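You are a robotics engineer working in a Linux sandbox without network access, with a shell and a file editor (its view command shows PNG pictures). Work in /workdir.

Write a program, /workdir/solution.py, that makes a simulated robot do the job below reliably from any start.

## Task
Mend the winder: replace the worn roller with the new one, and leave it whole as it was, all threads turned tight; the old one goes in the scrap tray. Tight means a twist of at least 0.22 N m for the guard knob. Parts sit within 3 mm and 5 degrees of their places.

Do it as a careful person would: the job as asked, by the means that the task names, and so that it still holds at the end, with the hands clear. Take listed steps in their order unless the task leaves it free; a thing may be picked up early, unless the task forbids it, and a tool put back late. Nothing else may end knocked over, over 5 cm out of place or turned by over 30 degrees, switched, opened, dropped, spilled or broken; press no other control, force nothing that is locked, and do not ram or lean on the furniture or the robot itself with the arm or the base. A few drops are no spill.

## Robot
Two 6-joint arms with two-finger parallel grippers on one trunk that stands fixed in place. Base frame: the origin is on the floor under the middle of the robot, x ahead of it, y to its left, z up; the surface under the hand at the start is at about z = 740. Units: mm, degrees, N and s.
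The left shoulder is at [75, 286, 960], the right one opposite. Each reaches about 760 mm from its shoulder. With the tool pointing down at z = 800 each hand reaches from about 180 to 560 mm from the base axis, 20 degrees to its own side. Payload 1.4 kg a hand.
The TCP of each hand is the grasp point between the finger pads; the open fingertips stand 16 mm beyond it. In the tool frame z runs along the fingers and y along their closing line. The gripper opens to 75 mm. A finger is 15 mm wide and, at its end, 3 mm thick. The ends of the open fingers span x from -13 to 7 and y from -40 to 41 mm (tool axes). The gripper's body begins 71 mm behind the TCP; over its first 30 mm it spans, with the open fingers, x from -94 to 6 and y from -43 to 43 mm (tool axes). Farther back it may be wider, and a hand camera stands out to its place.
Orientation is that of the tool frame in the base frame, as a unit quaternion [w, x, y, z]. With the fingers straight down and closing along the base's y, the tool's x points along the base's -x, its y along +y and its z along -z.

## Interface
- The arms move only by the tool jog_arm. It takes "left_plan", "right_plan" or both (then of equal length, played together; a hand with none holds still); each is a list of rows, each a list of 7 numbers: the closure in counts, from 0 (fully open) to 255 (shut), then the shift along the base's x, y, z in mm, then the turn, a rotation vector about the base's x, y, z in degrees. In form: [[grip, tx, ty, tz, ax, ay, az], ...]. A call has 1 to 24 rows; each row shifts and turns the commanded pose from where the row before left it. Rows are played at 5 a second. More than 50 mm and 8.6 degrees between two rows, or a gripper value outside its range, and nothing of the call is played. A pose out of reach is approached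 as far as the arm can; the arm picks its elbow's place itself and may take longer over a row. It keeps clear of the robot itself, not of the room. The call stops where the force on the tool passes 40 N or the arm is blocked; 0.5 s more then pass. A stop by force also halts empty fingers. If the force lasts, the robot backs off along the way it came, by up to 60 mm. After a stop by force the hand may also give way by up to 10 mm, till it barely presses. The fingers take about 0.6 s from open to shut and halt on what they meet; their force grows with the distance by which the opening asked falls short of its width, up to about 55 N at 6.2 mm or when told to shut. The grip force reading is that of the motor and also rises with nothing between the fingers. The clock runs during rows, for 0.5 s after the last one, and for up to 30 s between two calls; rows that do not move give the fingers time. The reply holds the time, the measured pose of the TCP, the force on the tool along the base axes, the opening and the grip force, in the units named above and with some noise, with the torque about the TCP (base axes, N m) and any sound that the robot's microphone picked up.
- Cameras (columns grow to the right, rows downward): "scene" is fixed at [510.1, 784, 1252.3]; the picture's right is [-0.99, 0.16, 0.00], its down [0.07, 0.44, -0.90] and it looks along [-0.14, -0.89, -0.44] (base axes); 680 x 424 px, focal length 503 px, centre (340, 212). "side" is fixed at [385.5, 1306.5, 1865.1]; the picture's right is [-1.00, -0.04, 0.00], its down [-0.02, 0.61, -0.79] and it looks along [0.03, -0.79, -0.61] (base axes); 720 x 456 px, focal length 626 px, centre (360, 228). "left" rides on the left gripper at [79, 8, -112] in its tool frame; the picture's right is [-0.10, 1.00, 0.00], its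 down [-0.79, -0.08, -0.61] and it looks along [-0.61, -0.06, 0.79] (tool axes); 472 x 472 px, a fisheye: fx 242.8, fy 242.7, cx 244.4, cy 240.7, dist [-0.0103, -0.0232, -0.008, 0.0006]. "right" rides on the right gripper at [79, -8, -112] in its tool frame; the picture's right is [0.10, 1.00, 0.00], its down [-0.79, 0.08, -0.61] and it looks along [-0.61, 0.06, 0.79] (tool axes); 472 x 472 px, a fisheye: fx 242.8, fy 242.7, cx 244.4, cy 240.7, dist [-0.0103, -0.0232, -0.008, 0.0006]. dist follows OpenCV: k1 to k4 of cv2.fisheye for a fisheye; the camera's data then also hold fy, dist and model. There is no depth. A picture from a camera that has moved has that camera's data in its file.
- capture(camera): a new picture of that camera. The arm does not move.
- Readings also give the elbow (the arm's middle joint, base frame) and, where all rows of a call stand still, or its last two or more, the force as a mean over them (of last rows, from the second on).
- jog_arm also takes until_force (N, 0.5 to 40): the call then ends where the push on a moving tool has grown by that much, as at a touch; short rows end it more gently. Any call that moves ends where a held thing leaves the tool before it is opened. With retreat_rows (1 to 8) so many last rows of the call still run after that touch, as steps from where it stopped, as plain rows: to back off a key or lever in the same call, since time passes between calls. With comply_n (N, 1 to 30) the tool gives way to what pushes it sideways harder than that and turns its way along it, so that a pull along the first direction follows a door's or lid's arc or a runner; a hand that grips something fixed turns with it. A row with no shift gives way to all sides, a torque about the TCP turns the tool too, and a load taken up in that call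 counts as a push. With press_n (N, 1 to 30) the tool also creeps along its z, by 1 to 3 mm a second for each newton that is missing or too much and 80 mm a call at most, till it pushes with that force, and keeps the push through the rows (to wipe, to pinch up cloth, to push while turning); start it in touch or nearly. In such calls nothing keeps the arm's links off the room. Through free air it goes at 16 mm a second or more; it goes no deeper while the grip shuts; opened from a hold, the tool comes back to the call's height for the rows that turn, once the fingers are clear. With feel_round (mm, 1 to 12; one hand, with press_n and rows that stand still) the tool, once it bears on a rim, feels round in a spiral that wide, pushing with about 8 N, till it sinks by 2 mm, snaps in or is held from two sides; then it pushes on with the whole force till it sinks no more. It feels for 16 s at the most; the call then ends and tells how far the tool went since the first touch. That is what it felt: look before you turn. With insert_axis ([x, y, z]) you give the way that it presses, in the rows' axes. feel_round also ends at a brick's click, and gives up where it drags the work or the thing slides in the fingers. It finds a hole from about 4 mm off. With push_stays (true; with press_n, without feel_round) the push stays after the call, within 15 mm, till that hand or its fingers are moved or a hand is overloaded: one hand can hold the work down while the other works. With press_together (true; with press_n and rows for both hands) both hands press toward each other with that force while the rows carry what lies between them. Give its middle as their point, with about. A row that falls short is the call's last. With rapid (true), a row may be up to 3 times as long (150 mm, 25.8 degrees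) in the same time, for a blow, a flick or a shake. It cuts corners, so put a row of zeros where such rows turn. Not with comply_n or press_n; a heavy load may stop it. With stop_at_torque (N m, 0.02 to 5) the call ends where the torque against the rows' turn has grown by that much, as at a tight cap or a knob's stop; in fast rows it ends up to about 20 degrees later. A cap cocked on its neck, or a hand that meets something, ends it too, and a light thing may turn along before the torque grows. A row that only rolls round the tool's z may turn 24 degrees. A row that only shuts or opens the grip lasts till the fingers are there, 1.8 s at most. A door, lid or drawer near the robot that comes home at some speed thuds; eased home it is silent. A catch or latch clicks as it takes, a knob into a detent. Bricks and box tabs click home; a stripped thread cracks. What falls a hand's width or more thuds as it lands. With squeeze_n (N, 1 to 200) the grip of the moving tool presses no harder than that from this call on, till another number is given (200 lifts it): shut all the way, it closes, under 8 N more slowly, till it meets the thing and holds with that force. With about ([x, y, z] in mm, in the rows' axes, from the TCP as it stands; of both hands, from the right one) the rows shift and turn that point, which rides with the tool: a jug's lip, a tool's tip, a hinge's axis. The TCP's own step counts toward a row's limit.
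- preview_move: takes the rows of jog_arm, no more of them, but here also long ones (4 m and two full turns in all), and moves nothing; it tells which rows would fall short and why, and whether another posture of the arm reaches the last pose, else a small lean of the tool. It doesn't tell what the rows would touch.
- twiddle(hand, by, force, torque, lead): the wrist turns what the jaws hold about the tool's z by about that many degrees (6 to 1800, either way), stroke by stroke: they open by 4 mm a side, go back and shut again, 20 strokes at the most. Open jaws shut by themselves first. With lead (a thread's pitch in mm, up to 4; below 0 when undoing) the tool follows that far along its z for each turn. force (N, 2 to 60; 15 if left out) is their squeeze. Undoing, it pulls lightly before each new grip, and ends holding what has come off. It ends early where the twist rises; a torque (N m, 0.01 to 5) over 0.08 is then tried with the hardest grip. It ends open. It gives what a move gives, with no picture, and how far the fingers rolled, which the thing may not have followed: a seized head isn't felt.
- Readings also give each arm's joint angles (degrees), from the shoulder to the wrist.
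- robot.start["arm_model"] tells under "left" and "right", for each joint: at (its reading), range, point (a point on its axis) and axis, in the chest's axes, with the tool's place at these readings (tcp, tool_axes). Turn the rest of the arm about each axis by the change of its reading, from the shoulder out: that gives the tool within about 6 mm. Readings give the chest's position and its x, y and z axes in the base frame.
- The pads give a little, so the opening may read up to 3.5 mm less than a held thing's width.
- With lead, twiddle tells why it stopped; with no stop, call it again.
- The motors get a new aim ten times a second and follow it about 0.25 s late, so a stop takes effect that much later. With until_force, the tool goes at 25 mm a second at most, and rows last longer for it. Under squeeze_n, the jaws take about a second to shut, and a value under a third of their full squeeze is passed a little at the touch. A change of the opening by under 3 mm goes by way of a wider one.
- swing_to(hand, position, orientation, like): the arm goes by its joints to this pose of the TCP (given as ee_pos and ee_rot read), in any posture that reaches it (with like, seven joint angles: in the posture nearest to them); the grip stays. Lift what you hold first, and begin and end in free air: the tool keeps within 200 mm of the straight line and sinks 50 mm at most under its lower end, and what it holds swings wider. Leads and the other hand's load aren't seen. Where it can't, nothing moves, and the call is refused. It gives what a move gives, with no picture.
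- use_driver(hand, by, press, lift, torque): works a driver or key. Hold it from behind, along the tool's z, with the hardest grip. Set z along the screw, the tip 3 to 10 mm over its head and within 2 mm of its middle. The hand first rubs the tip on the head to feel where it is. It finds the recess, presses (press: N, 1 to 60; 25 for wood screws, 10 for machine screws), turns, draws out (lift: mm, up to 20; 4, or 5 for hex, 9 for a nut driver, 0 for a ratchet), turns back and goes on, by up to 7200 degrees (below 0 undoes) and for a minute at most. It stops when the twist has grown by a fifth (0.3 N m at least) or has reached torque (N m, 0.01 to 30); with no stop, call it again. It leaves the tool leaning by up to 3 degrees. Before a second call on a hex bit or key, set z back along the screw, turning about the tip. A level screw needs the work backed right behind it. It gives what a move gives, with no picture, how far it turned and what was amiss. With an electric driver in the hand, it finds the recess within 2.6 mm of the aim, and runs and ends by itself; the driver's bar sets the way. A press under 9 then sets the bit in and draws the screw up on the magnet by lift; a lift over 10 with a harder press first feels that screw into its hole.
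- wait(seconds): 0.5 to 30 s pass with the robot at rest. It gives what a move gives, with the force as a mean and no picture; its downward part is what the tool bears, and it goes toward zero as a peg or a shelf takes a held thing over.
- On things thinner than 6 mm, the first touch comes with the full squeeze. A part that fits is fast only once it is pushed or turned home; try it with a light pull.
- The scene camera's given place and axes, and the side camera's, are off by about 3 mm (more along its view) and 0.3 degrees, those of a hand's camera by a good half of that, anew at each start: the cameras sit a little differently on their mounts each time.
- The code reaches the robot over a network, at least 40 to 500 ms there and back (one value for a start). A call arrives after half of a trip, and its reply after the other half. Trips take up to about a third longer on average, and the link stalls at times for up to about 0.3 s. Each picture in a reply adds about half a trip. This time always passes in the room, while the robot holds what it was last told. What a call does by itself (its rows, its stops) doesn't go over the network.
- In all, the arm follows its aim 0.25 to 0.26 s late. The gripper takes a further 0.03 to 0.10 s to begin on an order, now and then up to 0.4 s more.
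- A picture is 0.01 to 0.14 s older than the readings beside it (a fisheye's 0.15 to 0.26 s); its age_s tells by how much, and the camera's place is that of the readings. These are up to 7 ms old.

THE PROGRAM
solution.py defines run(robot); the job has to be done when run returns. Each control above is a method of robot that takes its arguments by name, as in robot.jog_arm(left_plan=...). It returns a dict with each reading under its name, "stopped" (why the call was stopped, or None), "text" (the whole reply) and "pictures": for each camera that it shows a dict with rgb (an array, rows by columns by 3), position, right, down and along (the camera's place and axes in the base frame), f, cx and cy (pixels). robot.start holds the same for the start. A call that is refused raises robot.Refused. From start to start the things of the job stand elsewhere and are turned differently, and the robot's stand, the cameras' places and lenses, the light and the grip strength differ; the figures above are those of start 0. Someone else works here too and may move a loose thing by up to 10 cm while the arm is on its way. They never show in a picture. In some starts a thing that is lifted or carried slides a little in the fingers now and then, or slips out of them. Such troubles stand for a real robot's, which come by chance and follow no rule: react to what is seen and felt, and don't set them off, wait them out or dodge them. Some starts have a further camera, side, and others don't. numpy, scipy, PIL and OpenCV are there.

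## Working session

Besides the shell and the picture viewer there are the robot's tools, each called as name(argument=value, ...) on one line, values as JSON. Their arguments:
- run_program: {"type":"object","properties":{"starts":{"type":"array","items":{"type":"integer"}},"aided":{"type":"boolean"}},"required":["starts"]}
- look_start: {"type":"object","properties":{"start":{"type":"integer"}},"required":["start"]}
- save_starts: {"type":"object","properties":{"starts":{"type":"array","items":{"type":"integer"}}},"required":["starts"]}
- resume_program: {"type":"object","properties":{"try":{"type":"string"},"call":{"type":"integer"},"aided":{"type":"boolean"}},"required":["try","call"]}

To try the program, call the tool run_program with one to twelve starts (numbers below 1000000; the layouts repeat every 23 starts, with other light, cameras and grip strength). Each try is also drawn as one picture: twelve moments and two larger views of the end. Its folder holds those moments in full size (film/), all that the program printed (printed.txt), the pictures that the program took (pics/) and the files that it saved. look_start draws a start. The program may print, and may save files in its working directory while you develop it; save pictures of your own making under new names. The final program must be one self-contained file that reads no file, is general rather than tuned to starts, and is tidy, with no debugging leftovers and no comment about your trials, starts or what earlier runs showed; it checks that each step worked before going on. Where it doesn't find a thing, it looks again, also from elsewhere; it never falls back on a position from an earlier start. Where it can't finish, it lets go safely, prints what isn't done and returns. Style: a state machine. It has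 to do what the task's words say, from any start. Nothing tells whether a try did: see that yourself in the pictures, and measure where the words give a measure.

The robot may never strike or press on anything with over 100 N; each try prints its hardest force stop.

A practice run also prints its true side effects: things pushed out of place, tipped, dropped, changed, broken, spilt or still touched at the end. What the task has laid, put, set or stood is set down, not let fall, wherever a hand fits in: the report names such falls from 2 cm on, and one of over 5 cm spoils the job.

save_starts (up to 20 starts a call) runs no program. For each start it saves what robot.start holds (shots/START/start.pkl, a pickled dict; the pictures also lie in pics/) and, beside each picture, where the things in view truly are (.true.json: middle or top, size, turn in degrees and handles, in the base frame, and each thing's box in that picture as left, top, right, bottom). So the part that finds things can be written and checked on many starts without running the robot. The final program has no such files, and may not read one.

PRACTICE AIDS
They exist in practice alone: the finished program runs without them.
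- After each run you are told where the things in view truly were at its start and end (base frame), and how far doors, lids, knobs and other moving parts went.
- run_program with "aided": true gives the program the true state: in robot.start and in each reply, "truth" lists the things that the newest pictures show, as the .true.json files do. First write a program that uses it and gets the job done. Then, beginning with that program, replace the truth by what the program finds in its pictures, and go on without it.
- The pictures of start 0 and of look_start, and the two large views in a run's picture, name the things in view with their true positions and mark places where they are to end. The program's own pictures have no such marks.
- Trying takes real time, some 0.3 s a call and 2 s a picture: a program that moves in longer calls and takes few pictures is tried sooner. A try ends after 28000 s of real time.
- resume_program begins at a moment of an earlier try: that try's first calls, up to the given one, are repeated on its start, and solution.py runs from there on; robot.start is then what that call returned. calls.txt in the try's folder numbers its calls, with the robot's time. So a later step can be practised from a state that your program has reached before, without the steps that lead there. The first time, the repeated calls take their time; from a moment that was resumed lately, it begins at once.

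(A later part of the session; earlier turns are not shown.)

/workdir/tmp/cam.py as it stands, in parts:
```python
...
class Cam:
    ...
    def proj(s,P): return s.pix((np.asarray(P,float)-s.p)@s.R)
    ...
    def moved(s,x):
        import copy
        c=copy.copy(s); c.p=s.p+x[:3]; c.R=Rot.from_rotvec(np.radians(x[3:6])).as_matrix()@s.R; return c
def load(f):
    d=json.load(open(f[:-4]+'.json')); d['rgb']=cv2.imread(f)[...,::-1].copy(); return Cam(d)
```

```bash
cd /workdir; cat > tmp/g2.py <<'E'
import sys,glob; sys.path.insert(0,'tmp')
from cam import *
from scipy.optimize import least_squares
np.set_printoptions(precision=2,suppress=True,linewidth=160)
O=np.array([435,-50,740.])
names='a y0 y1 t b b0 b1 hb px0 px1 py0 py1 ph'.split()
q0=np.array([70,-210,190,3,57,-97,97,42, 40,66,-184,-156,75.])
def rect(x0,x1,y0,y1,z,tag,step=4):
    out=[]
    C=[(x0,y0),(x1,y0),(x1,y1),(x0,y1)];N=[(0,-1,0),(1,0,0),(0,1,0),(-1,0,0)]
    for i in range(4):
        n=tag[1] if i%2==0 else tag[2]
        s=np.linspace(.04,.96,n)[:,None]
        P=np.array([*C[i],z])*(1-s)+np.array([*C[(i+1)%4],z])*s
        out.append((P,np.tile(N[i],(n,1)),np.full(n,tag[0])))
    return out
def model(q):
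    a,y0,y1,t,b,b0,b1,hb,px0,px1,py0,py1,ph=q
    L=rect(-a,a,y0,y1,t,(0,30,80))+rect(-b,b,b0,b1,hb,(1,20,40))+rect(-38,38,-72,28,85,(2,20,25))
    return [np.concatenate(x) for x in zip(*L)]
def sample(im,uv): return cv2.remap(im,uv[...,0].astype(np.float32),uv[...,1].astype(np.float32),cv2.INTER_LINEAR)
def classes(c):
    r,g,b=c[...,0],c[...,1],c[...,2]; s=r+g+b+1e-3
    green=((g-r)/s>0.09)&(g>b)
    yellow=((g-b)/s>0.18)&(r>g)&(g>0.55*r)
    table=(s>200)&(abs(g-r)/s<.06)&((g-b)/s<.15)
    return green,yellow,table
def boxes_hit(p,P,boxes):
    d=p-P; hit=np.zeros(len(P),bool)
    for lo,hi in boxes:
        t0=(np.array(lo)-P)/d;t1=(np.array(hi)-P)/d
        a=np.minimum(t0,t1).max(1);b=np.maximum(t0,t1).min(1)
        hit|=(a<b)&(b>0.02)&(a>0.005)
    return hit
def measure(c,q,L):
    P,N,K=model(q); p=c.p-O
    facing=((p-P)*N).sum(1)>0
    P=P.copy(); dz=np.where(facing&(K==0),-q[3],0)+np.where(facing&(K==2),-4,0); P[:,2]+=dz
    uv=c.proj(P+O); T=np.cross(N,[0,0,1]); t=c.proj(P+O+T*.5)-uv; n=np.stack([t[:,1],-t[:,0]],1); n/=np.linalg.norm(n,axis=1)[:,None]
    n*=np.sign(((c.proj(P+O+N*.5)-uv)*n).sum(1))[:,None]
    s=np.arange(-L-3,L+3.01,.25)
    prof=sample(c.rgb.astype(np.float32),uv[:,None]+n[:,None]*s[None,:,None])
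    g,y,tb=classes(prof)
    k=10
    ins=np.where((K==2)[:,None],y,g)[:,:-2*k]; outs=np.where((K==2)[:,None],g|tb,tb)[:,2*k:]
    lum=prof@np.array([.3,.59,.11])
    grad=np.abs(lum[:,k+2:-k+2]-lum[:,k-2:-k-2])*(ins&outs)
    j=grad.argmax(1); ok=grad.max(1)>4
    off=np.zeros(len(P))
    for i in np.where(ok)[0]:
        w=lum[i,j[i]:j[i]+2*k+1]; w=(w-w[:3].mean())/(w[-3:].mean()-w[:3].mean()+1e-6)
        cr=np.where((w[:-1]<.5)&(w[1:]>=.5))[0]
        if len(cr)==0: ok[i]=False; continue
        m=cr[np.argmin(abs(cr-k))]; off[i]=s[j[i]+m]+.25*(.5-w[m])/(w[m+1]-w[m])
    ok&=~(facing&(K==1))
    ok&=~boxes_hit(p,P,[((-58,-98,0),(58,98,43)),((38,-186,0),(68,-154,78)),((-40,-74,81),(40,30,86))])
    return ok,uv+n*off[:,None],n,dz!=0
def resid(c,q,m):
    P,N,K=model(q); ok,uv,n,low=m
    P=P.copy();P[:,2]+=np.where(low&(K==0),-q[3],0)+np.where(low&(K==2),-4,0)
    return ((c.proj(P+O)-uv)*n).sum(1)[ok]
if __name__=='__main__':
    F=sorted(glob.glob('runs/003_start0/pics/*right.png'))
    cams=[load(f) for f in F]; X=[]
    for c in cams:
        x=np.array([8,-2,2,-1,4,-2.5])
        for L in (25,15,8,4,2,2):
            m=measure(c.moved(x),q0,L)
            x=least_squares(lambda x:np.r_[resid(c.moved(x),q0,m),x/30],x,loss='cauchy',f_scale=L/4).x
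        r=resid(c.moved(x),q0,m);X.append(x);print(x,len(r),np.median(abs(r)))
    q=q0
    for it in range(3):
        M=[measure(c.moved(x),q,2.5) for c,x in zip(cams,X)]
        def res(z): return np.concatenate([resid(c.moved(z[8+6*i:14+6*i]),np.r_[z[:8],q0[8:]],M[i]) for i,c in enumerate(cams)])
        s=least_squares(res,np.r_[q[:8],np.concatenate(X)],loss='cauchy',f_scale=.3);q=np.r_[s.x[:8],q0[8:]];X=list(s.x[8:].reshape(-1,6))
        print(dict(zip(names,q.round(2).tolist())),np.median(abs(s.fun)))
    import pickle
    for f,c,x in zip(F,cams,X):
        t=c.R@np.array([-0.8,0,137]) ; print(f[-13:],x, 'tcp off',x[:3]+Rot.from_rotvec(np.radians(x[3:])).apply(t)-t)
    pickle.dump({f:c.moved(x) for f,c,x in zip(F,cams,X)},open('tmp/fit0.pkl','wb'))
E
python3 tmp/g2.py
```

```text
[ 9.6   0.39  3.89 -0.88  4.25 -2.56] 162 0.20009599958802293
[12.24 -3.41  3.03 -0.98  4.17 -2.61] 217 0.16122828615637058
[10.31 -2.78  0.35 -0.8   4.59 -2.43] 198 0.16010868938500422
[10.51 -1.65  2.4  -0.73  4.72 -2.66] 209 0.16534563964755192
[12.72 -4.07  2.07 -1.16  4.52 -2.64] 193 0.2065716632533725
[11.73 -4.56  1.79 -1.53  4.3  -2.7 ] 163 0.20882524589135557
[13.27 -8.62  2.03 -1.18  4.43 -2.48] 109 0.11996849332489892
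[ 9.5  -6.33 -0.33 -0.84  4.68 -2.22] 151 0.1096741039487333
[10.06 -1.32  2.4  -1.17  3.98 -2.45] 168 0.22376734448490554
[ 6.5  -3.84 -1.56 -0.04  4.74 -2.5 ] 126 0.14754883980370978
[ 2.08 -9.91 -6.81 -0.29  4.58 -3.11] 203 0.16860663957875502
[  5.39 -10.42  -5.43  -1.03   4.25  -2.63] 237 0.2566672111920867
[ 6.07 -7.73 -2.68 -0.95  3.98 -2.04] 259 0.231393703106619
[ 8.62 -9.71 -3.69 -1.61  4.77 -2.26] 160 0.13276153153436232
[  4.36 -13.22  -8.24  -3.68   6.52  -1.58] 198 0.18610309252266857
[ 5.23 -8.91 -9.51 -0.94  4.89 -2.16] 246 0.20190646863479592
{'a': 69.73, 'y0': -210.07, 'y1': 189.11, 't': 3.97, 'b': 59.3, 'b0': -99.19, 'b1': 98.93, 'hb': 37.65, 'px0': 40.0, 'px1': 66.0, 'py0': -184.0, 'py1': -156.0, 'ph': 75.0} 0.15275021702849326
{'a': 69.77, 'y0': -210.1, 'y1': 189.3, 't': 3.82, 'b': 63.29, 'b0': -99.69, 'b1': 99.2, 'hb': 36.36, 'px0': 40.0, 'px1': 66.0, 'py0': -184.0, 'py1': -156.0, 'ph': 75.0} 0.14512072371167448
{'a': 69.76, 'y0': -210.14, 'y1': 189.15, 't': 3.89, 'b': 69.34, 'b0': -105.81, 'b1': 127.94, 'hb': 6.37, 'px0': 40.0, 'px1': 66.0, 'py0': -184.0, 'py1': -156.0, 'ph': 75.0} 0.1462831460881062
000_right.png [ 9.23  0.49  3.6  -0.89  4.17 -2.58] tcp off [ 1.47 -4.82 -2.28]
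003_right.png [11.63 -2.68  2.92 -1.12  4.03 -2.67] tcp off [ 4.13 -8.56 -2.83]
006_right.png [10.01 -2.24  0.56 -0.93  4.51 -2.49] tcp off [ 2.37 -7.81 -6.67]
008_right.png [10.11 -1.24  2.46 -0.86  4.6  -2.69] tcp off [ 1.11 -6.49 -3.64]
010_right.png [12.18 -3.6   2.   -1.29  4.35 -2.68] tcp off [ 3.75 -9.72 -3.87]
013_right.png [11.12 -4.04  1.69 -1.63  4.13 -2.78] tcp off [  3.1  -10.97  -3.91]
015_right.png [11.9  -8.13  1.57 -1.28  3.99 -2.55] tcp off [  4.33 -14.12  -4.  ]
017_right.png [ 9.26 -6.2   0.48 -0.89  4.74 -2.28] tcp off [  2.72 -11.84  -8.7 ]
020_right.png [ 9.35 -0.97  2.45 -1.24  3.83 -2.54] tcp off [ 2.2  -6.98 -3.12]
022_right.png [ 6.28 -3.72 -1.35 -0.09  4.68 -2.51] tcp off [ 0.65 -5.44 -4.36]
025_right.png [  2.46 -10.26  -6.76  -0.23   4.67  -3.06] tcp off [ -2.13 -10.15  -6.24]
027_right.png [  5.88 -10.73  -4.96  -1.02   4.37  -2.54] tcp off [  1.25 -12.29  -5.77]
029_right.png [ 5.97 -7.58 -2.33 -1.01  3.96 -2.04] tcp off [  1.08 -10.56  -5.68]
032_right.png [ 8.27 -9.34 -3.59 -1.74  4.66 -2.31] tcp off [  2.23 -14.69  -9.85]
034_right.png [  4.11 -12.74  -8.4   -3.82   6.43  -1.63] tcp off [ -5.59 -21.71 -21.02]
036_right.png [ 4.76 -9.05 -9.04 -0.96  4.79 -2.19] tcp off [ -0.68 -11.33 -11.65]
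```

```bash
cd /workdir; cat > solution.py <<'E'
import numpy as np, pickle
from scipy.spatial.transform import Rotation as Rot
def Rq(q): return Rot.from_quat([q[1],q[2],q[3],q[0]]).as_matrix()
def qR(R): q=Rot.from_matrix(R).as_quat(); return [q[3],q[0],q[1],q[2]]
def down(yaw=0,pitch=0,roll=0):
    return Rot.from_euler('z',yaw,degrees=True).as_matrix()@Rot.from_euler('y',pitch,degrees=True).as_matrix()@Rot.from_euler('x',roll,degrees=True).as_matrix()@np.diag([-1.,1,-1])
def run(robot):
    r=robot.start
    log=[]
    cmd={h:[np.array(r[h+'_ee_pos']),Rq(r[h+'_ee_rot'])] for h in ('left','right')}
    def go(h,p,R,grip=0,hold=2,cap=False):
        p=np.array(p,float)
        dp=p-cmd[h][0]; dr=Rot.from_matrix(R@cmd[h][1].T).as_rotvec(degrees=True)
        n=int(max(1,np.ceil(np.linalg.norm(dp)/25),np.ceil(np.linalg.norm(dr)/6)))
        rows=[[grip,*(dp/n),*(dr/n)]]*n+[[grip,0,0,0,0,0,0]]*hold
        while rows:
            r=robot.jog_arm(**{h+'_plan':rows[:24]}); rows=rows[24:]
        cmd[h]=[p,R]
        print(np.round(dp,1),'pos',r[h+'_ee_pos'],'err',np.round(np.array(r[h+'_ee_pos'])-p,1),np.round(Rot.from_matrix(Rq(r[h+'_ee_rot'])@R.T).as_rotvec(degrees=True),1),r[h+'_ft_force'],r[h+'_joint angles'])
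        if cap: log.append((p,R,robot.capture(camera='right')))
        return r
    r=go('left',[280,280,1000],down())
    p=np.array([415,-80,885.]);R=down(0,-4)
    go('right',p,R,cap=True)
    for i in range(2):
        r=robot.wait(seconds=2); print(r['right_ee_pos'],r['right_ft_force'])
    for ax in range(3):
        for s in [2]*5+[-2]*10+[2]*5:
            p=p.copy();p[ax]+=s
            go('right',p,R,hold=0,cap=abs(p[ax]-[415,-80,885][ax])%4==2)
    x=robot.preview_move(right_plan=[[0,0,0,0,0,0,0],[0,100,0,0,0,0,0],[0,100,0,0,0,0,0]]); print(x)
    x=robot.preview_move(right_plan=[[0,0,0,10,0,0,0]]); print(x)
    r=robot.swing_to(hand='right',position=[400,-200,900],orientation=qR(down(30))); print(r['text'])
    r=robot.swing_to(hand='right',position=[400,-200,900],orientation=qR(down(30))); print(r['right_ee_pos'],r['t'])
    r=robot.swing_to(hand='right',position=[400,-200,870],orientation=qR(down(30))); print(r['right_ee_pos'],r['t'])
    pickle.dump(log,open('log.pkl','wb'))
    print('\n'*2000)
E
```

```text
(no output)
```

run_program(starts=[0])

```text
start 0: the program ran to its end; ended at 63 s after 100 calls; force stops 0; side effects: none; picture: runs/004_start0/film.png
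truly, at the start (base frame, mm): roller middle [389.0, -334.0, 752.0], turned -133.0 degrees; idler wheel middle [458.0, -50.0, 795.0], turned -90.0 degrees; roller guard middle [435.0, -72.0, 833.0], turned -90.0 degrees; guard knob middle [435.0, -105.0, 838.0], turned -90.0 degrees; worn roller middle [413.0, -50.0, 795.0], turned -90.0 degrees; scrap tray top [435.0, 240.0, 744.0], turned 0.0 degrees; scrap tray middle [435.0, 240.0, 754.0], turned 0.0 degrees
truly, at the end (base frame, mm): roller middle [389.0, -334.0, 752.0], turned -133.0 degrees; idler wheel middle [458.0, -50.0, 795.0], turned -90.0 degrees; roller guard middle [435.0, -72.0, 833.0], turned -90.0 degrees; guard knob middle [435.0, -105.0, 838.0], turned -90.0 degrees; worn roller middle [413.0, -50.0, 795.0], turned -90.0 degrees; scrap tray top [435.0, 240.0, 744.0], turned 0.0 degrees; scrap tray middle [435.0, 240.0, 754.0], turned 0.0 degrees; leaflet middle [726.0, 11.0, 873.0], turned -110.0 degrees
2, 80.6, 89.9, 4.5]
left_elbow: [74.4, 299.6, 1225.3]
right_ee_pos: [403.6, -202.1, 896.3]
right_ee_rot: [-0.002, -0.218, 0.976, -0.009]
right_ft_force: [4.5, 1.1, 1.4]
right_moment: [0.0, -0.02, 0.0]
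right_finger_gap: 74.8
right_grip_force: 0.1
right_joint angles: [17.3, 30.7, 0.0, 84.6, 65.0, 90.9, -7.9]
right_elbow: [205.6, -255.1, 1186.2]
chest position: [0.2, 0.1, 960.0]
chest axes: [[1.0, 0.0, 0.0], [0.0, 1.0, 0.0], [0.0, 0.0, 1.0]]
[402.6, -203.8, 895.2] 62.3
[399.5, -204.5, 875.7] 63.1
```

```bash
cd /workdir; d=$(ls -d runs/* | tail -1); grep -v '^$' $d/printed.txt | grep -v '^left_\|chest' | cut -c1-900
```

```text
[1.740e+01 2.151e+02 2.000e-01] pos [281.8, 279.4, 1000.5] err [ 1.8 -0.6  0.5] [0.  0.7 0.2] [3.1, -0.9, 1.9] [4.4, -0.4, 0.0, 100.5, 80.7, 90.0, 4.7]
[ 118.8   68.8 -113.8] pos [410.6, -85.7, 887.9] err [-4.4 -5.7  2.9] [0.6 0.9 0.4] [-4.7, -2.3, -0.5] [28.9, 39.1, 0.0, 72.5, 65.3, 90.9, 28.5]
[410.8, -85.4, 888.0] [-3.2, -3.0, -0.3]
[410.9, -85.2, 888.1] [-4.1, -2.7, -0.9]
[2. 0. 0.] pos [413.6, -84.0, 890.6] err [-3.4 -4.   5.6] [1.  0.3 0.4] [-4.9, -2.9, -1.0] [28.9, 39.2, 0.0, 71.8, 65.3, 90.9, 28.5]
[2. 0. 0.] pos [416.8, -82.3, 889.7] err [-2.2 -2.3  4.7] [ 1.1 -0.   0.4] [-3.7, -2.3, -0.4] [28.9, 39.8, 0.0, 70.9, 65.3, 90.9, 28.5]
[2. 0. 0.] pos [418.9, -81.1, 890.6] err [-2.1 -1.1  5.6] [ 1.2 -0.2  0.4] [-5.4, -2.9, -0.6] [28.9, 40.0, 0.0, 70.3, 65.4, 90.9, 28.5]
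[2. 0. 0.] pos [421.6, -80.2, 890.0] err [-1.4 -0.2  5. ] [ 1.2 -0.2  0.4] [-4.7, -2.3, -0.9] [28.8, 40.7, 0.0, 69.3, 65.6, 90.9, 28.5]
[2. 0. 0.] pos [424.4, -79.4, 890.5] err [-0.6  0.6  5.5] [ 1.3 -0.2  0.3] [-5.8, -3.3, -1.1] [28.8, 41.4, 0.0, 68.0, 66.2, 90.9, 28.4]
[-2.  0.  0.] pos [424.0, -78.9, 890.7] err [1.  1.1 5.7] [ 1.2 -0.2  0.4] [-2.6, -1.5, -0.6] [28.8, 41.4, 0.0, 67.9, 66.3, 90.9, 28.5]
[-2.  0.  0.] pos [424.0, -78.2, 891.0] err [3.  1.8 6. ] [ 1.2 -0.2  0.4] [1.4, 0.1, 0.1] [28.9, 41.4, 0.0, 67.8, 66.3, 90.9, 28.5]
[-2.  0.  0.] pos [420.7, -79.8, 888.2] err [1.7 0.2 3.2] [0.9 0.3 0.5] [1.7, 1.1, 1.3] [28.9, 41.4, 0.0, 68.5, 66.3, 90.9, 28.5]
[-2.  0.  0.] pos [419.3, -80.5, 886.6] err [ 2.3 -0.5  1.6] [0.8 0.6 0.4] [2.7, 1.3, 1.4] [28.9, 41.4, 0.0, 68.9, 66.4, 90.9, 28.6]
[-2.  0.  0.] pos [414.7, -81.9, 881.8] err [-0.3 -1.9 -3.2] [0.3 1.5 0.5] [3.8, 1.8, 0.9] [29.1, 41.5, 0.0, 70.0, 66.2, 90.9, 28.7]
[-2.  0.  0.] pos [413.5, -81.7, 880.4] err [ 0.5 -1.7 -4.6] [0.2 1.6 0.5] [4.7, 2.0, 0.1] [29.2, 41.5, 0.0, 70.4, 65.9, 91.0, 28.8]
[-2.  0.  0.] pos [411.6, -81.7, 877.8] err [ 0.6 -1.7 -7.2] [-0.   1.9  0.3] [4.8, 2.0, 0.3] [29.3, 41.5, 0.0, 71.0, 65.7, 91.0, 28.9]
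[-2.  0.  0.] pos [407.8, -82.0, 875.2] err [-1.2 -2.  -9.8] [-0.2  2.4  0.3] [5.9, 2.9, 0.1] [29.5, 41.3, 0.0, 72.0, 65.4, 91.0, 29.0]
[-2.  0.  0.] pos [406.3, -82.7, 875.7] err [-0.7 -2.7 -9.3] [-0.2  2.3  0.3] [4.4, 1.4, 0.2] [29.5, 40.8, 0.0, 72.7, 65.1, 91.0, 29.1]
[-2.  0.  0.] pos [403.7, -82.1, 875.5] err [-1.3 -2.1 -9.5] [-0.2  2.3  0.3] [5.2, 1.6, 1.0] [29.7, 40.4, 0.0, 73.5, 64.7, 91.0, 29.3]
[2. 0. 0.] pos [403.8, -82.0, 876.0] err [-3.2 -2.  -9. ] [-0.1  2.2  0.3] [3.2, 0.8, -0.5] [29.7, 40.2, 0.0, 73.6, 64.6, 91.0, 29.3]
[2. 0. 0.] pos [403.6, -82.5, 875.8] err [-5.4 -2.5 -9.2] [-0.1  2.2  0.3] [-1.2, -0.2, -2.0] [29.7, 40.2, 0.0, 73.7, 64.6, 91.0, 29.3]
[2. 0. 0.] pos [406.7, -80.9, 878.3] err [-4.3 -0.9 -6.7] [0.2 1.7 0.5] [-1.8, -1.4, -0.5] [29.7, 40.2, 0.0, 73.1, 64.6, 91.0, 29.2]
[2. 0. 0.] pos [409.4, -80.0, 880.4] err [-3.6  0.  -4.6] [0.4 1.1 0.4] [-2.4, -1.4, -1.3] [29.6, 40.2, 0.0, 72.5, 64.6, 91.0, 29.2]
[2. 0. 0.] pos [412.8, -78.8, 883.3] err [-2.2  1.2 -1.7] [0.8 0.4 0.4] [-3.0, -1.5, -1.2] [29.5, 40.2, 0.0, 71.8, 64.6, 91.0, 29.2]
[0. 2. 0.] pos [413.5, -77.5, 885.3] err [-1.5  0.5  0.3] [0.9 0.3 0.4] [-3.9, -1.9, -0.7] [29.6, 40.2, 0.0, 71.3, 64.8, 91.0, 29.2]
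[0. 2. 0.] pos [414.0, -76.4, 886.7] err [-1.  -0.4  1.7] [1.  0.1 0.5] [-3.6, -2.9, -0.4] [29.7, 40.2, 0.0, 70.9, 65.0, 91.0, 29.3]
[0. 2. 0.] pos [414.9, -75.6, 888.4] err [-0.1 -1.6  3.4] [ 1.1 -0.   0.5] [-5.1, -3.6, -1.9] [29.7, 40.2, 0.0, 70.5, 65.2, 91.0, 29.3]
[0. 2. 0.] pos [414.6, -73.3, 889.7] err [-0.4 -1.3  4.7] [ 1.2 -0.2  0.5] [-4.6, -3.8, -1.1] [30.0, 40.2, 0.0, 70.2, 65.4, 91.0, 29.6]
[0. 2. 0.] pos [415.2, -72.0, 889.7] err [ 0.2 -2.   4.7] [ 1.2 -0.2  0.4] [-5.2, -3.4, -0.7] [30.1, 40.4, 0.0, 69.8, 65.5, 91.0, 29.7]
[ 0. -2.  0.] pos [416.2, -71.7, 890.2] err [1.2 0.3 5.2] [ 1.2 -0.4  0.4] [-2.9, -1.5, 0.2] [30.1, 40.6, 0.0, 69.5, 65.6, 91.0, 29.7]
[ 0. -2.  0.] pos [416.6, -72.1, 890.2] err [1.6 1.9 5.2] [ 1.2 -0.4  0.4] [-0.8, -0.3, 0.4] [30.0, 40.6, 0.0, 69.4, 65.6, 91.0, 29.7]
[ 0. -2.  0.] pos [417.1, -72.5, 890.2] err [2.1 3.5 5.2] [ 1.3 -0.4  0.3] [-0.6, -0.7, -0.2] [29.9, 40.6, 0.0, 69.4, 65.6, 91.0, 29.7]
[ 0. -2.  0.] pos [417.3, -72.9, 890.4] err [2.3 5.1 5.4] [ 1.3 -0.2  0.2] [1.4, 0.6, 1.0] [29.9, 40.6, 0.0, 69.4, 65.6, 91.0, 29.7]
[ 0. -2.  0.] pos [417.6, -73.6, 890.3] err [2.6 6.4 5.3] [ 1.3 -0.2  0.2] [0.3, 1.2, 1.3] [29.8, 40.6, 0.0, 69.4, 65.6, 91.0, 29.6]
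[ 0. -2.  0.] pos [415.1, -75.2, 888.1] err [0.1 6.8 3.1] [1.  0.2 0.2] [1.5, 1.4, 1.6] [29.8, 40.6, 0.0, 70.0, 65.6, 91.0, 29.6]
[ 0. -2.  0.] pos [414.5, -78.3, 886.2] err [-0.5  5.7  1.2] [ 0.7  0.4 -0.2] [2.5, 1.4, 0.7] [29.5, 40.6, 0.0, 70.4, 65.6, 91.1, 29.6]
[ 0. -2.  0.] pos [413.3, -79.9, 884.6] err [-1.7  6.1 -0.4] [ 0.3  0.8 -0.1] [3.1, 1.2, 1.4] [29.4, 40.6, 0.0, 70.9, 65.6, 91.2, 29.5]
[ 0. -2.  0.] pos [412.3, -82.9, 881.7] err [-2.7  5.1 -3.3] [ 0.2  1.3 -0.2] [2.8, 3.2, -0.3] [29.1, 40.5, 0.0, 71.6, 65.3, 91.2, 29.3]
[ 0. -2.  0.] pos [412.9, -84.7, 880.6] err [-2.1  5.3 -4.4] [ 0.1  1.3 -0.1] [4.0, 2.7, -0.4] [28.9, 40.5, 0.0, 71.9, 65.1, 91.2, 29.0]
[0. 2. 0.] pos [412.8, -84.8, 880.6] err [-2.2  3.2 -4.4] [ 0.1  1.3 -0.1] [2.3, 2.4, 0.5] [28.9, 40.5, 0.0, 71.9, 65.1, 91.2, 29.0]
[0. 2. 0.] pos [412.6, -84.4, 880.6] err [-2.4  1.6 -4.4] [ 0.1  1.3 -0.1] [2.0, 1.3, 0.0] [29.0, 40.5, 0.0, 71.9, 65.1, 91.2, 29.0]
[0. 2. 0.] pos [411.7, -83.3, 880.7] err [-3.3  0.7 -4.3] [0.1 1.3 0.1] [0.5, -0.3, -0.4] [29.2, 40.5, 0.0, 71.9, 65.2, 91.2, 29.1]
[0. 2. 0.] pos [411.4, -82.8, 880.5] err [-3.6 -0.8 -4.5] [0.1 1.3 0.1] [-1.2, -0.2, -0.7] [29.3, 40.5, 0.0, 71.9, 65.2, 91.2, 29.1]
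[0. 2. 0.] pos [411.5, -82.7, 880.5] err [-3.5 -2.7 -4.5] [0.1 1.3 0.1] [-0.6, -0.5, -0.6] [29.3, 40.5, 0.0, 71.9, 65.2, 91.2, 29.1]
[0. 0. 2.] pos [411.3, -82.8, 880.6] err [-3.7 -2.8 -6.4] [0.1 1.3 0.1] [-1.8, -0.6, -0.8] [29.3, 40.5, 0.0, 71.9, 65.2, 91.2, 29.1]
[0. 0. 2.] pos [413.8, -81.5, 883.6] err [-1.2 -1.5 -5.4] [0.3 0.8 0.1] [-2.7, -1.7, -2.1] [29.3, 40.5, 0.0, 71.2, 65.3, 91.2, 29.1]
[0. 0. 2.] pos [415.1, -80.7, 886.6] err [ 0.1 -0.7 -4.4] [0.5 0.4 0.1] [-2.6, -1.4, -1.5] [29.3, 40.5, 0.0, 70.5, 65.7, 91.3, 29.1]
[0. 0. 2.] pos [414.1, -81.1, 886.9] err [-0.9 -1.1 -6.1] [0.5 0.8 0.1] [-1.4, -0.9, -0.9] [29.3, 40.5, 0.0, 70.5, 66.1, 91.3, 29.1]
[0. 0. 2.] pos [413.5, -81.6, 888.2] err [-1.5 -1.6 -6.8] [0.3 0.9 0.1] [-2.1, -1.2, -2.0] [29.3, 40.4, 0.0, 70.3, 66.5, 91.3, 29.1]
[ 0.  0. -2.] pos [413.5, -81.5, 888.3] err [-1.5 -1.5 -4.7] [0.3 0.9 0.2] [-1.0, -1.0, -1.5] [29.3, 40.5, 0.0, 70.2, 66.5, 91.3, 29.1]
[ 0.  0. -2.] pos [413.9, -81.3, 888.3] err [-1.1 -1.3 -2.7] [0.3 0.8 0.2] [-0.4, -0.1, -0.2] [29.3, 40.5, 0.0, 70.2, 66.4, 91.3, 29.1]
[ 0.  0. -2.] pos [414.0, -81.3, 888.1] err [-1.  -1.3 -0.9] [0.3 0.8 0.2] [-0.8, -0.3, -0.6] [29.3, 40.5, 0.0, 70.2, 66.4, 91.3, 29.1]
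[ 0.  0. -2.] pos [414.5, -80.8, 888.0] err [-0.5 -0.8  1. ] [0.4 0.7 0.2] [1.1, 1.0, 1.5] [29.3, 40.5, 0.0, 70.2, 66.2, 91.3, 29.1]
[ 0.  0. -2.] pos [415.5, -79.9, 887.8] err [0.5 0.1 2.8] [0.6 0.4 0.2] [1.1, 0.7, 0.4] [29.3, 40.5, 0.0, 70.2, 66.0, 91.3, 29.1]
[ 0.  0. -2.] pos [415.9, -79.5, 886.8] err [0.9 0.5 3.8] [0.6 0.3 0.2] [1.9, 0.4, 0.4] [29.3, 40.5, 0.0, 70.4, 65.6, 91.3, 29.1]
[ 0.  0. -2.] pos [415.3, -79.8, 884.3] err [0.3 0.2 3.3] [0.6 0.4 0.2] [2.4, 1.2, 1.2] [29.3, 40.5, 0.0, 70.9, 65.1, 91.3, 29.1]
[ 0.  0. -2.] pos [416.0, -79.4, 883.9] err [1.  0.6 4.9] [0.6 0.2 0.2] [1.2, -0.1, 1.5] [29.4, 40.6, 0.0, 70.9, 64.9, 91.3, 29.1]
[ 0.  0. -2.] pos [416.4, -79.2, 882.8] err [1.4 0.8 5.8] [0.7 0.1 0.3] [0.9, 0.8, 1.0] [29.4, 40.6, 0.0, 71.2, 64.5, 91.3, 29.1]
[ 0.  0. -2.] pos [415.4, -79.6, 879.4] err [0.4 0.4 4.4] [0.7 0.2 0.3] [1.7, 0.8, 1.3] [29.4, 40.6, 0.0, 71.9, 63.8, 91.3, 29.1]
[0. 0. 2.] pos [415.6, -79.4, 879.4] err [0.6 0.6 2.4] [0.7 0.1 0.3] [2.5, 1.0, 0.4] [29.4, 40.6, 0.0, 71.9, 63.8, 91.3, 29.1]
[0. 0. 2.] pos [415.2, -79.7, 879.4] err [0.2 0.3 0.4] [0.6 0.2 0.2] [-0.3, -0.6, 0.0] [29.4, 40.6, 0.0, 72.0, 63.9, 91.3, 29.1]
[0. 0. 2.] pos [414.9, -79.8, 879.5] err [-0.1  0.2 -1.5] [0.6 0.3 0.2] [-1.4, -1.7, -0.8] [29.4, 40.5, 0.0, 72.0, 63.9, 91.3, 29.1]
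[0. 0. 2.] pos [414.5, -80.1, 879.8] err [-0.5 -0.1 -3.2] [0.6 0.4 0.2] [-1.5, -1.5, -0.9] [29.4, 40.5, 0.0, 72.0, 64.0, 91.3, 29.1]
[0. 0. 2.] pos [413.5, -80.7, 880.0] err [-1.5 -0.7 -5. ] [0.4 0.6 0.2] [-2.8, -2.0, -0.8] [29.4, 40.5, 0.0, 71.9, 64.4, 91.3, 29.1]
{'stopped': None, 'text': 'right hand would fall short: row 2, 3 (row 2: joint 4 at its end (1 is at the shoulder); short by 24.0 mm and 0.0 degrees; no clear posture reaches the last pose from here)', 'right hand would fall short': 'row 2, 3 (row 2: joint 4 at its end (1 is at the shoulder); short by 24.0 mm and 0.0 degrees; no clear posture reaches the last pose from here)', 'pictures': {}}
{'stopped': None, 'text': 'every row is in reach', 'every row is in reach': '', 'pictures': {}}
t: 61.5
right_ee_pos: [403.6, -202.1, 896.3]
right_ee_rot: [-0.002, -0.218, 0.976, -0.009]
right_ft_force: [4.5, 1.1, 1.4]
right_moment: [0.0, -0.02, 0.0]
right_finger_gap: 74.8
right_grip_force: 0.1
right_joint angles: [17.3, 30.7, 0.0, 84.6, 65.0, 90.9, -7.9]
right_elbow: [205.6, -255.1, 1186.2]
[402.6, -203.8, 895.2] 62.3
[399.5, -204.5, 875.7] 63.1
```

```bash
cd /workdir; cat > tmp/kin.py <<'E'
import numpy as np
from scipy.spatial.transform import Rotation as Rot
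def Rq(q): return Rot.from_quat([q[1],q[2],q[3],q[0]]).as_matrix()
class Kin:
    def __init__(s,m,chest=(0,0,960)):
        J=[0,1,3,4,5,6]
        s.at=np.array(m['at'])[J]; s.pt=np.array(m['point'])[J]+chest; s.ax=np.array(m['axis'])[J]; s.ax/=np.linalg.norm(s.ax,axis=1)[:,None]
        s.rng=np.array(m['range'])[J]; s.p=np.array(m['tcp'])+chest
        U,_,V=np.linalg.svd(np.array(m['tool_axes']).T); s.R=U@V
    def fk(s,q,jac=False):
        R=np.eye(3);t=np.zeros(3);A=[];P=[]
        for a,p,d in zip(s.ax,s.pt,np.radians(q-s.at)):
            A.append(R@a);P.append(R@p+t)
            r=Rot.from_rotvec(a*d).as_matrix(); t=t+R@(p-r@p); R=R@r
        p=R@s.p+t
        if jac: return p,R@s.R,np.vstack([np.radians(np.cross(A,p-np.array(P))).T,np.array(A).T]),np.array(P)
        return p,R@s.R
    def ik(s,p,R,q):
        q=np.array(q,float)
        for i in range(60):
            a,B,J,_=s.fk(q,True); e=np.r_[p-a,Rot.from_matrix(R@B.T).as_rotvec(degrees=True)]
            if abs(e).max()<1e-3: return q
            d=np.linalg.solve(J.T@J+1e-4*np.eye(6),J.T@e); q+=d*min(1,15/abs(d).max())
        return None
E
cat > tmp/g3.py <<'E'
import sys,glob,pickle; sys.path.insert(0,'tmp')
from g2 import *
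from kin import *
q0[3]=4
st=pickle.load(open('shots/0/start.pkl','rb')); K=Kin(st['arm_model']['right'])
for c in pickle.load(open('runs/003_start0/log.pkl','rb'))[::2]:
    q=np.array(c['right_joint angles'])[[0,1,3,4,5,6]];p,R=K.fk(q); print('fk err',p-c['right_ee_pos'],Rot.from_matrix(R@Rq(c['right_ee_rot']).T).as_rotvec(degrees=True))
x=np.array([8,-2,2,-1,4,-2.5])
for p,R,r in pickle.load(open('runs/004_start0/log.pkl','rb')):
    c=Cam(r['pictures']['right'])
    for L in (8,4,2,2):
        m=measure(c.moved(x),q0,L)
        x=least_squares(lambda x:np.r_[resid(c.moved(x),q0,m),x/30],x,loss='cauchy',f_scale=L/4).x
    t=c.R@np.array([-0.8,0,137])
    q=np.array(r['right_joint angles'])[[0,1,3,4,5,6]]
    qm=K.ik(np.array(r['right_ee_pos']),Rq(r['right_ee_rot']),q);qc=K.ik(p,R,q)
    print(p,x[:3]+Rot.from_rotvec(np.radians(x[3:])).apply(t)-t,x[3:],'lag',qc-qm)
E
python3 tmp/g3.py
```

```text
Traceback (most recent call last):
  File "/workdir/tmp/g3.py", line 7, in <module>
    q=np.array(c['right_joint angles'])[[0,1,3,4,5,6]];p,R=K.fk(q); print('fk err',p-c['right_ee_pos'],Rot.from_matrix(R@Rq(c['right_ee_rot']).T).as_rotvec(degrees=True))
               ~^^^^^^^^^^^^^^^^^^^^^^
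KeyError: 'right_joint angles'
```

```bash
cd /workdir; python3 -c "
import pickle
c=pickle.load(open('runs/003_start0/log.pkl','rb'))[1]
print({k:v for k,v in c.items() if k not in('pictures','truth')}, {k:v for k,v in c['pictures']['right'].items() if k!='rgb'})"
cat > tmp/g3.py <<'E'
import sys,glob,pickle; sys.path.insert(0,'tmp')
from g2 import *
from kin import *
q0[3]=4
st=pickle.load(open('shots/0/start.pkl','rb')); K=Kin(st['arm_model']['right'])
def tool(c,sg=1):
    r=np.array([.0995*sg,.995,0]);a=np.array([-.607,.0607*sg,.792]);a/=np.linalg.norm(a);d=np.cross(a,r)
    Rc=np.array([r,d,a]).T; R=c.R@Rc.T; return c.p-R@[79,-8*sg,-112],R
c=Cam(st['pictures']['right']);R=Rq(st['right_ee_rot']);print(R.T@(c.p-st['right_ee_pos']),(R.T@c.R).T.round(4).tolist())
for q,p in [([32.1, 34.7, 62.9, 81.8, 89.2, 31.9],[373.6,-72.9,963.7]),([36.7, 17.5,  125.7, 21.9, 100.8, 35.7],[321.7,-112.1,808.3]),([23.0, 34.1, 82.2, 65.4, 90.6, -65.7],[434.4,-186.9,884.9]),([17.3, 30.7, 84.6, 65.0, 90.9, -7.9],[403.6, -202.1, 896.3])]:
    print('fk err',K.fk(np.array(q))[0]-p)
x=np.array([8,-2,2,-1,4,-2.5])
for p,R,r in pickle.load(open('runs/004_start0/log.pkl','rb')):
    c=Cam(r['pictures']['right'])
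    for L in (8,4,2,2):
        m=measure(c.moved(x),q0,L)
        x=least_squares(lambda x:np.r_[resid(c.moved(x),q0,m),x/30],x,loss='cauchy',f_scale=L/4).x
    t=c.R@np.array([-0.8,0,137])
    q=np.array([29,40,70,65,91,29.])
    qm=K.ik(*tool(c),q);qc=K.ik(p,R,q)
    print(p,x[:3]+Rot.from_rotvec(np.radians(x[3:])).apply(t)-t,x[3:],'lag',qc-qm)
E
python3 tmp/g3.py
```

```text
{'stopped': None, 'text': 'taken', 'taken': ''} {'position': array([ 364.1,  -71.3, 1037.2]), 'right': array([-0.093 ,  0.994 ,  0.0572]), 'down': array([0.727 , 0.0286, 0.6861]), 'along': array([ 0.6803,  0.1053, -0.7253]), 'f': 242.8, 'cx': 244.4, 'cy': 240.7, 'fy': 242.7, 'dist': array([-0.0103, -0.0232, -0.008 ,  0.0006]), 'model': 'fisheye', 'age_s': 0.182}
[  79.28   -7.8  -112.33] [[0.0999, 0.995, 0.0], [-0.7867, 0.079, -0.6123], [-0.6092, 0.0611, 0.7906]]
fk err [-0.01 -0.15  0.01]
fk err [-0.01 -0.22  0.05]
fk err [-0.04  0.38 -0.33]
fk err [-0.13  0.07  0.25]
[415. -80. 885.] [ 2.4  -9.9  -2.74] [-0.74  4.53 -2.66] lag [ 0.72  1.31 -1.57 -0.1   1.04  0.99]
[417. -80. 885.] [ 2.62 -9.78 -3.09] [-0.76  4.52 -2.67] lag [ 0.54  1.71 -1.51  0.15  1.01  0.88]
[421. -80. 885.] [ 2.99 -9.7  -3.35] [-0.71  4.49 -2.66] lag [ 0.32  1.77 -1.57  0.76  1.    0.64]
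[425. -80. 885.] [ 3.29 -8.53 -3.4 ] [-0.63  4.48 -2.55] lag [ 0.21  1.37 -0.93  0.57  0.96  0.44]
[421. -80. 885.] [  2.68 -10.24  -3.81] [-0.74  4.68 -2.66] lag [ 0.3   0.38  0.86 -0.15  0.97  0.63]
[417. -80. 885.] [  2.8  -10.03  -3.71] [-0.78  4.59 -2.62] lag [ 0.51 -0.51  1.31 -0.84  0.99  0.79]
[413. -80. 885.] [  2.19 -10.47  -4.25] [-0.88  4.7  -2.72] lag [ 0.52 -1.46  1.36 -1.07  0.99  0.84]
[409. -80. 885.] [  2.67 -10.78  -4.87] [-0.96  4.82 -2.78] lag [ 0.45 -2.12  1.19 -1.03  0.99  0.81]
[405. -80. 885.] [  2.69 -10.67  -4.44] [-0.97  4.69 -2.74] lag [ 0.47 -2.02  1.02 -0.89  1.02  0.85]
[409. -80. 885.] [ 2.81 -9.53 -4.08] [-0.91  4.56 -2.71] lag [ 0.25 -1.01 -0.6  -0.25  1.    0.61]
[413. -80. 885.] [ 1.79 -9.23 -4.39] [-0.9   4.62 -2.58] lag [ 0.12 -0.17 -0.79  0.36  0.98  0.39]
[415. -78. 885.] [ 3.1  -9.23 -4.  ] [-0.79  4.52 -2.62] lag [ 0.16  0.56 -0.8   0.53  0.96  0.49]
[415. -74. 885.] [ 3.53 -9.9  -3.56] [-0.77  4.45 -2.64] lag [ 0.5   1.05 -0.87  0.52  0.99  0.83]
[415. -70. 885.] [  2.4  -10.73  -3.89] [-0.88  4.58 -2.65] lag [ 0.55  1.27 -0.9   0.64  1.01  0.88]
[415. -74. 885.] [ 2.72 -9.75 -3.56] [-0.85  4.54 -2.59] lag [0.19 0.67 0.21 0.18 0.97 0.48]
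[415. -78. 885.] [ 1.83 -8.88 -3.83] [-0.86  4.54 -2.44] lag [-0.09  0.1   1.22 -0.27  0.96  0.05]
[415. -82. 885.] [ 1.31 -7.7  -3.81] [-0.88  4.64 -2.44] lag [-0.37 -0.35  1.34 -0.57  0.91 -0.3 ]
[415. -86. 885.] [ 1.44 -7.23 -3.62] [-0.81  4.56 -2.41] lag [-0.51 -0.8   1.25 -0.88  0.66 -0.67]
[415. -90. 885.] [ 0.15 -6.88 -4.04] [-0.83  4.61 -2.43] lag [-0.46 -1.34  1.22 -0.8   0.64 -0.65]
[415. -86. 885.] [ 1.38 -8.52 -4.18] [-0.83  4.57 -2.56] lag [-0.12 -0.83  0.38 -0.47  0.68 -0.21]
[415. -82. 885.] [ 2.53 -9.79 -4.03] [-0.83  4.53 -2.7 ] lag [ 0.11 -0.34 -0.46 -0.15  0.7   0.18]
[415. -80. 887.] [ 2.81 -9.63 -3.9 ] [-0.8   4.51 -2.72] lag [ 0.32 -0.12 -1.27  0.42  0.71  0.4 ]
[415. -80. 891.] [ 3.28 -9.4  -3.99] [-0.71  4.4  -2.72] lag [ 0.31 -0.2  -0.66  0.74  0.67  0.4 ]
[415. -80. 895.] [ 3.55 -9.58 -4.78] [-0.74  4.5  -2.73] lag [ 0.27 -0.22 -1.14  0.82  0.68  0.38]
[415. -80. 891.] [ 2.79 -9.95 -3.95] [-0.83  4.61 -2.72] lag [ 0.26 -0.16 -0.31  0.03  0.68  0.37]
[415. -80. 887.] [  1.81 -10.27  -3.81] [-0.88  4.77 -2.71] lag [ 0.28 -0.11  0.48 -0.58  0.68  0.41]
[415. -80. 883.] [  2.09 -10.4   -3.72] [-0.88  4.7  -2.71] lag [ 0.23 -0.02  0.98 -0.76  0.66  0.37]
[415. -80. 879.] [  2.37 -10.39  -4.01] [-0.86  4.72 -2.7 ] lag [ 0.21  0.14  1.09 -0.95  0.66  0.37]
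[415. -80. 875.] [  2.02 -10.58  -3.85] [-0.91  4.74 -2.72] lag [ 0.2   0.27  0.7  -0.67  0.66  0.35]
[415. -80. 879.] [  3.07 -10.19  -4.23] [-0.82  4.62 -2.71] lag [0.17 0.14 0.02 0.08 0.66 0.34]
[415. -80. 883.] [ 3.47 -9.62 -4.09] [-0.75  4.49 -2.72] lag [ 0.19  0.03 -0.73  0.79  0.64  0.35]
```

```bash
cd /workdir; cat > tmp/g4.py <<'E'
import sys,glob,pickle; sys.path.insert(0,'tmp')
from g2 import *
from kin import *
st=pickle.load(open('shots/0/start.pkl','rb')); K=Kin(st['arm_model']['right'])
Rc=np.array([[0.0999, 0.995, 0.0], [-0.7867, 0.079, -0.6123], [-0.6092, 0.0611, 0.7906]]).T
def tool(c,sg=1):
    R=c.R@Rc.T; return c.p-R@[79.28,-7.8,-112.33],R
fit=pickle.load(open('tmp/fit0.pkl','rb'))
D=[]
for f,c in fit.items():
    if '034' in f: continue
    q=K.ik(*tool(load(f)),np.array([29,40,70,65,91,0.])); D.append((q,c))
def res(x):
    r=[]
    for q,c in D:
        p,R=K.fk(q+x[:6]); P,Q=tool(c)
        r.append(np.r_[p+x[6:9]-P,4*Rot.from_matrix(R@Q.T).as_rotvec(degrees=True)])
    return np.r_[np.concatenate(r),x[6:9]*.3]
s=least_squares(res,np.zeros(9));print(s.x)
for (q,c),r in zip(D,s.fun[:-3].reshape(-1,6)): print(q,r[:3],r[3:]/4)
E
python3 tmp/g4.py
```

```text
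[-0.73  0.72  0.08  3.52 -1.38  1.82 14.99 -1.72 -2.38]
[27.97 10.07 89.37 80.34 89.09 27.16] [ 1.06 -1.71 -0.4 ] [ 0.04  0.32 -0.02]
[32.07 34.77 62.87 81.82 89.14 31.89] [-0.77 -0.23 -1.3 ] [-0.03  0.38  0.07]
[28.74 51.2  40.91 81.39 89.25 29.33] [ 0.46 -1.42  0.12] [0.19 0.04 0.04]
[25.43 47.56 61.05 73.29 89.32 25.94] [ 0.62 -1.71 -0.29] [ 0.14 -0.12  0.04]
[32.1  47.72 60.69 73.28 89.32 31.54] [-1.   0.  -0.2] [0.07 0.02 0.03]
[34.35 34.01 89.65 58.   89.29 34.17] [-0.73  1.22  0.6 ] [0.25 0.19 0.12]
[36.04 34.21 99.66 46.57 89.29 35.86] [-2.31  3.74  0.58] [-0.21  0.32 -0.06]
[ 36.67  17.48 125.7   21.85 100.84  35.71] [-1.45  1.15  0.8 ] [-0.08 -0.48  0.11]
[30.27 24.32 94.43 60.37 90.81 30.64] [-0.4  -1.43 -0.59] [ 0.26  0.58 -0.06]
[ 21.61  35.14  77.29  66.38  90.6  -37.96] [-1.22 -2.35 -1.31] [-0.22 -0.15 -0.06]
[ 22.99  34.11  82.17  65.43  90.62 -65.63] [1.27 1.32 0.24] [-0.26 -0.19  0.43]
[ 32.9   39.87  69.14  70.19  90.5  -57.55] [-0.3   0.8  -0.97] [-0.18  0.   -0.04]
[ 32.36  55.79  42.47  81.5   90.4  -31.02] [ 0.26 -0.46 -0.21] [-0.17  0.41 -0.55]
[ 41.6   48.57  59.15  65.81 101.05 -21.25] [0.86 1.47 1.61] [ 0.23 -0.67 -0.11]
[ 34.4   27.12  85.12  55.55  95.14 -56.23] [ 2.29 -0.24  1.53] [ 0.   -0.39 -0.09]
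```

```bash
cd /workdir; cat tmp/kin.py > solution.py; cat >> solution.py <<'E'
import pickle
np.set_printoptions(precision=2,suppress=True,linewidth=160)
def down(yaw=0,pitch=0,roll=0):
    return Rot.from_euler('z',yaw,degrees=True).as_matrix()@Rot.from_euler('y',pitch,degrees=True).as_matrix()@Rot.from_euler('x',roll,degrees=True).as_matrix()@np.diag([-1.,1,-1])
def run(robot):
    r=robot.start; h='right'
    K=Kin(r['arm_model'][h])
    S=dict(cmd=(np.array(r[h+'_ee_pos']),Rq(r[h+'_ee_rot'])),q=K.at)
    robot.jog_arm(left_plan=[[0,0,20,0,0,0,0]]*10)
    log=[]
    def play(Q,tag=''):
        rows=[]
        for q in Q:
            p,R=K.fk(q); rows.append([0,*(p-S['cmd'][0]),*Rot.from_matrix(R@S['cmd'][1].T).as_rotvec(degrees=True)]); S['cmd']=(p,R)
        r=robot.jog_arm(right_plan=rows)
        q0=S['q']
        S['q']=K.ik(np.array(r[h+'_ee_pos']),Rq(r[h+'_ee_rot']),np.array(r[h+'_joint angles'])[[0,1,3,4,5,6]])
        log.append((tag,np.array(Q),q0,S['q'],r))
        return S['q']
    qh=K.ik(np.array([400,-120,900.]),down(0,-2),K.at)
    play(np.linspace(K.at,qh,12)[1:])
    play([S['q']])
    rng=np.random.default_rng(0)
    D=np.array([.7,1.7,1.4,.9,1.,.9])
    for i in range(40):
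        q=S['q']; d=rng.uniform(0,1,6)*1.0*np.sign(rng.normal(size=6)+(qh-q))
        play([q+d+D*np.sign(d)]*3+[q+d],'push')
    for i in range(16):
        q=qh+rng.uniform(-1,1,6)*.7
        A=np.linspace(1.5,.5,11)
        play([q+D*a*(-1)**k for k,a in enumerate(A) for _ in range(2)]+[q],'dither2')
    for i in range(16):
        q=qh+rng.uniform(-1,1,6)*.7
        A=np.linspace(1.4,.3,22)
        play([q+D*a*(-1)**k for k,a in enumerate(A)]+[q],'dither1')
    pickle.dump(log,open('log.pkl','wb'))
E
cat > tmp/a1.py <<'E'
import pickle,sys,numpy as np
import cv2
np.set_printoptions(precision=2,suppress=True,linewidth=160)
for d in sys.argv[1:]:
  L=pickle.load(open(d+'/log.pkl','rb'))
  P=[l for l in L if l[0]=='push']
  want=np.array([l[1][-1]-l[2] for l in P]);got=np.array([l[3]-l[2] for l in P])
  for j in range(6):
    for s in (1,-1):
        m=want[:,j]*s>0; o=np.argsort(abs(want[m,j])); e=((got-want)[m,j]*s)[o]; print(j,s,'mean %.2f sd %.2f'%(e.mean(),e.std()),e[:14])
  for t in ('dither2','dither1'):
    e=np.array([l[3]-l[1][-1] for l in L if l[0]==t]); print(t,e.mean(0),e.std(0))
E
```

```text
(no output)
```

run_program(starts=[0,1])

```text
start 0: the program crashed; ended at 62 s after 44 calls; force stops 0; side effects: none; picture: runs/005_start0/film.png
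truly, at the start (base frame, mm): roller middle [389.0, -334.0, 752.0], turned -133.0 degrees; idler wheel middle [458.0, -50.0, 795.0], turned -90.0 degrees; roller guard middle [435.0, -72.0, 833.0], turned -90.0 degrees; guard knob middle [435.0, -105.0, 838.0], turned -90.0 degrees; worn roller middle [413.0, -50.0, 795.0], turned -90.0 degrees; scrap tray top [435.0, 240.0, 744.0], turned 0.0 degrees; scrap tray middle [435.0, 240.0, 754.0], turned 0.0 degrees
truly, at the end (base frame, mm): roller middle [389.0, -334.0, 752.0], turned -133.0 degrees; idler wheel middle [458.0, -50.0, 795.0], turned -90.0 degrees; roller guard middle [435.0, -72.0, 833.0], turned -90.0 degrees; guard knob middle [435.0, -105.0, 838.0], turned -90.0 degrees; worn roller middle [413.0, -50.0, 795.0], turned -90.0 degrees; scrap tray top [435.0, 240.0, 744.0], turned 0.0 degrees; scrap tray middle [435.0, 240.0, 754.0], turned 0.0 degrees; leaflet middle [726.0, 11.0, 873.0], turned -110.0 degrees
Traceback (most recent call last):
  File "solution.py", line 55, in run
    play([q+D*a*(-1)**k for k,a in enumerate(A) for _ in range(2)]+[q],'dither2')
    ~~~~^^^^^^^^^^^^^^^^^^^^^^^^^^^^^^^^^^^^^^^^^^^^^^^^^^^^^^^^^^^^^^^^^^^^^^^^^
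  File "solution.py", line 39, in play
    r=robot.jog_arm(right_plan=rows)
Refused: row 3 steps farther than a row can; nothing moved

start 1: the program crashed; ended at 66 s after 44 calls; force stops 0; side effects: none; picture: runs/005_start1/film.png
truly, at the start (base frame, mm): roller middle [412.0, -441.0, 752.0], turned -65.0 degrees; idler wheel middle [508.0, -100.0, 795.0], turned -90.0 degrees; spacer collar middle [463.0, -100.0, 814.0], turned -90.0 degrees; roller guard middle [485.0, -122.0, 833.0], turned -90.0 degrees; guard knob middle [485.0, -155.0, 838.0], turned -90.0 degrees; worn roller middle [463.0, -100.0, 795.0], turned -90.0 degrees; scrap tray top [485.0, 190.0, 744.0], turned 0.0 degrees; scrap tray middle [485.0, 190.0, 754.0], turned 0.0 degrees; leaflet middle [689.0, -157.0, 873.0], turned -84.0 degrees
truly, at the end (base frame, mm): roller middle [412.0, -441.0, 752.0], turned -65.0 degrees; idler wheel middle [508.0, -100.0, 795.0], turned -90.0 degrees; spacer collar middle [463.0, -100.0, 814.0], turned -90.0 degrees; roller guard middle [485.0, -122.0, 833.0], turned -90.0 degrees; guard knob middle [485.0, -155.0, 838.0], turned -90.0 degrees; worn roller middle [463.0, -100.0, 795.0], turned -90.0 degrees; scrap tray top [485.0, 190.0, 744.0], turned 0.0 degrees; leaflet middle [689.0, -157.0, 873.0], turned -84.0 degrees; scrap tray middle [485.0, 190.0, 754.0], turned 0.0 degrees
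Traceback (most recent call last):
  File "solution.py", line 55, in run
    play([q+D*a*(-1)**k for k,a in enumerate(A) for _ in range(2)]+[q],'dither2')
    ~~~~^^^^^^^^^^^^^^^^^^^^^^^^^^^^^^^^^^^^^^^^^^^^^^^^^^^^^^^^^^^^^^^^^^^^^^^^^
  File "solution.py", line 39, in play
    r=robot.jog_arm(right_plan=rows)
Refused: row 3 steps farther than a row can; nothing moved
```

```bash
cd /workdir; python3 tmp/a1.py $(ls -d runs/* | tail -2)
```

```text
Traceback (most recent call last):
  File "/workdir/tmp/a1.py", line 5, in <module>
    L=pickle.load(open(d+'/log.pkl','rb'))
                  ~~~~^^^^^^^^^^^^^^^^^^^
FileNotFoundError: [Errno 2] No such file or directory: 'runs/005_start0/log.pkl'
```

```bash
cd /workdir; sed -i "s/q+D\*a\*(-1)\*\*k/q+D*np.array([1,1,-1,1,1,1])*a*(-1)**k/; s/r=robot.jog_arm(right_plan=rows)/r=robot.jog_arm(right_plan=rows,rapid=tag[:1]=='d')/" solution.py; grep -n "rapid\|dither" solution.py
```

```text
39:        r=robot.jog_arm(right_plan=rows,rapid=tag[:1]=='d')
55:        play([q+D*np.array([1,1,-1,1,1,1])*a*(-1)**k for k,a in enumerate(A) for _ in range(2)]+[q],'dither2')
59:        play([q+D*np.array([1,1,-1,1,1,1])*a*(-1)**k for k,a in enumerate(A)]+[q],'dither1')
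```

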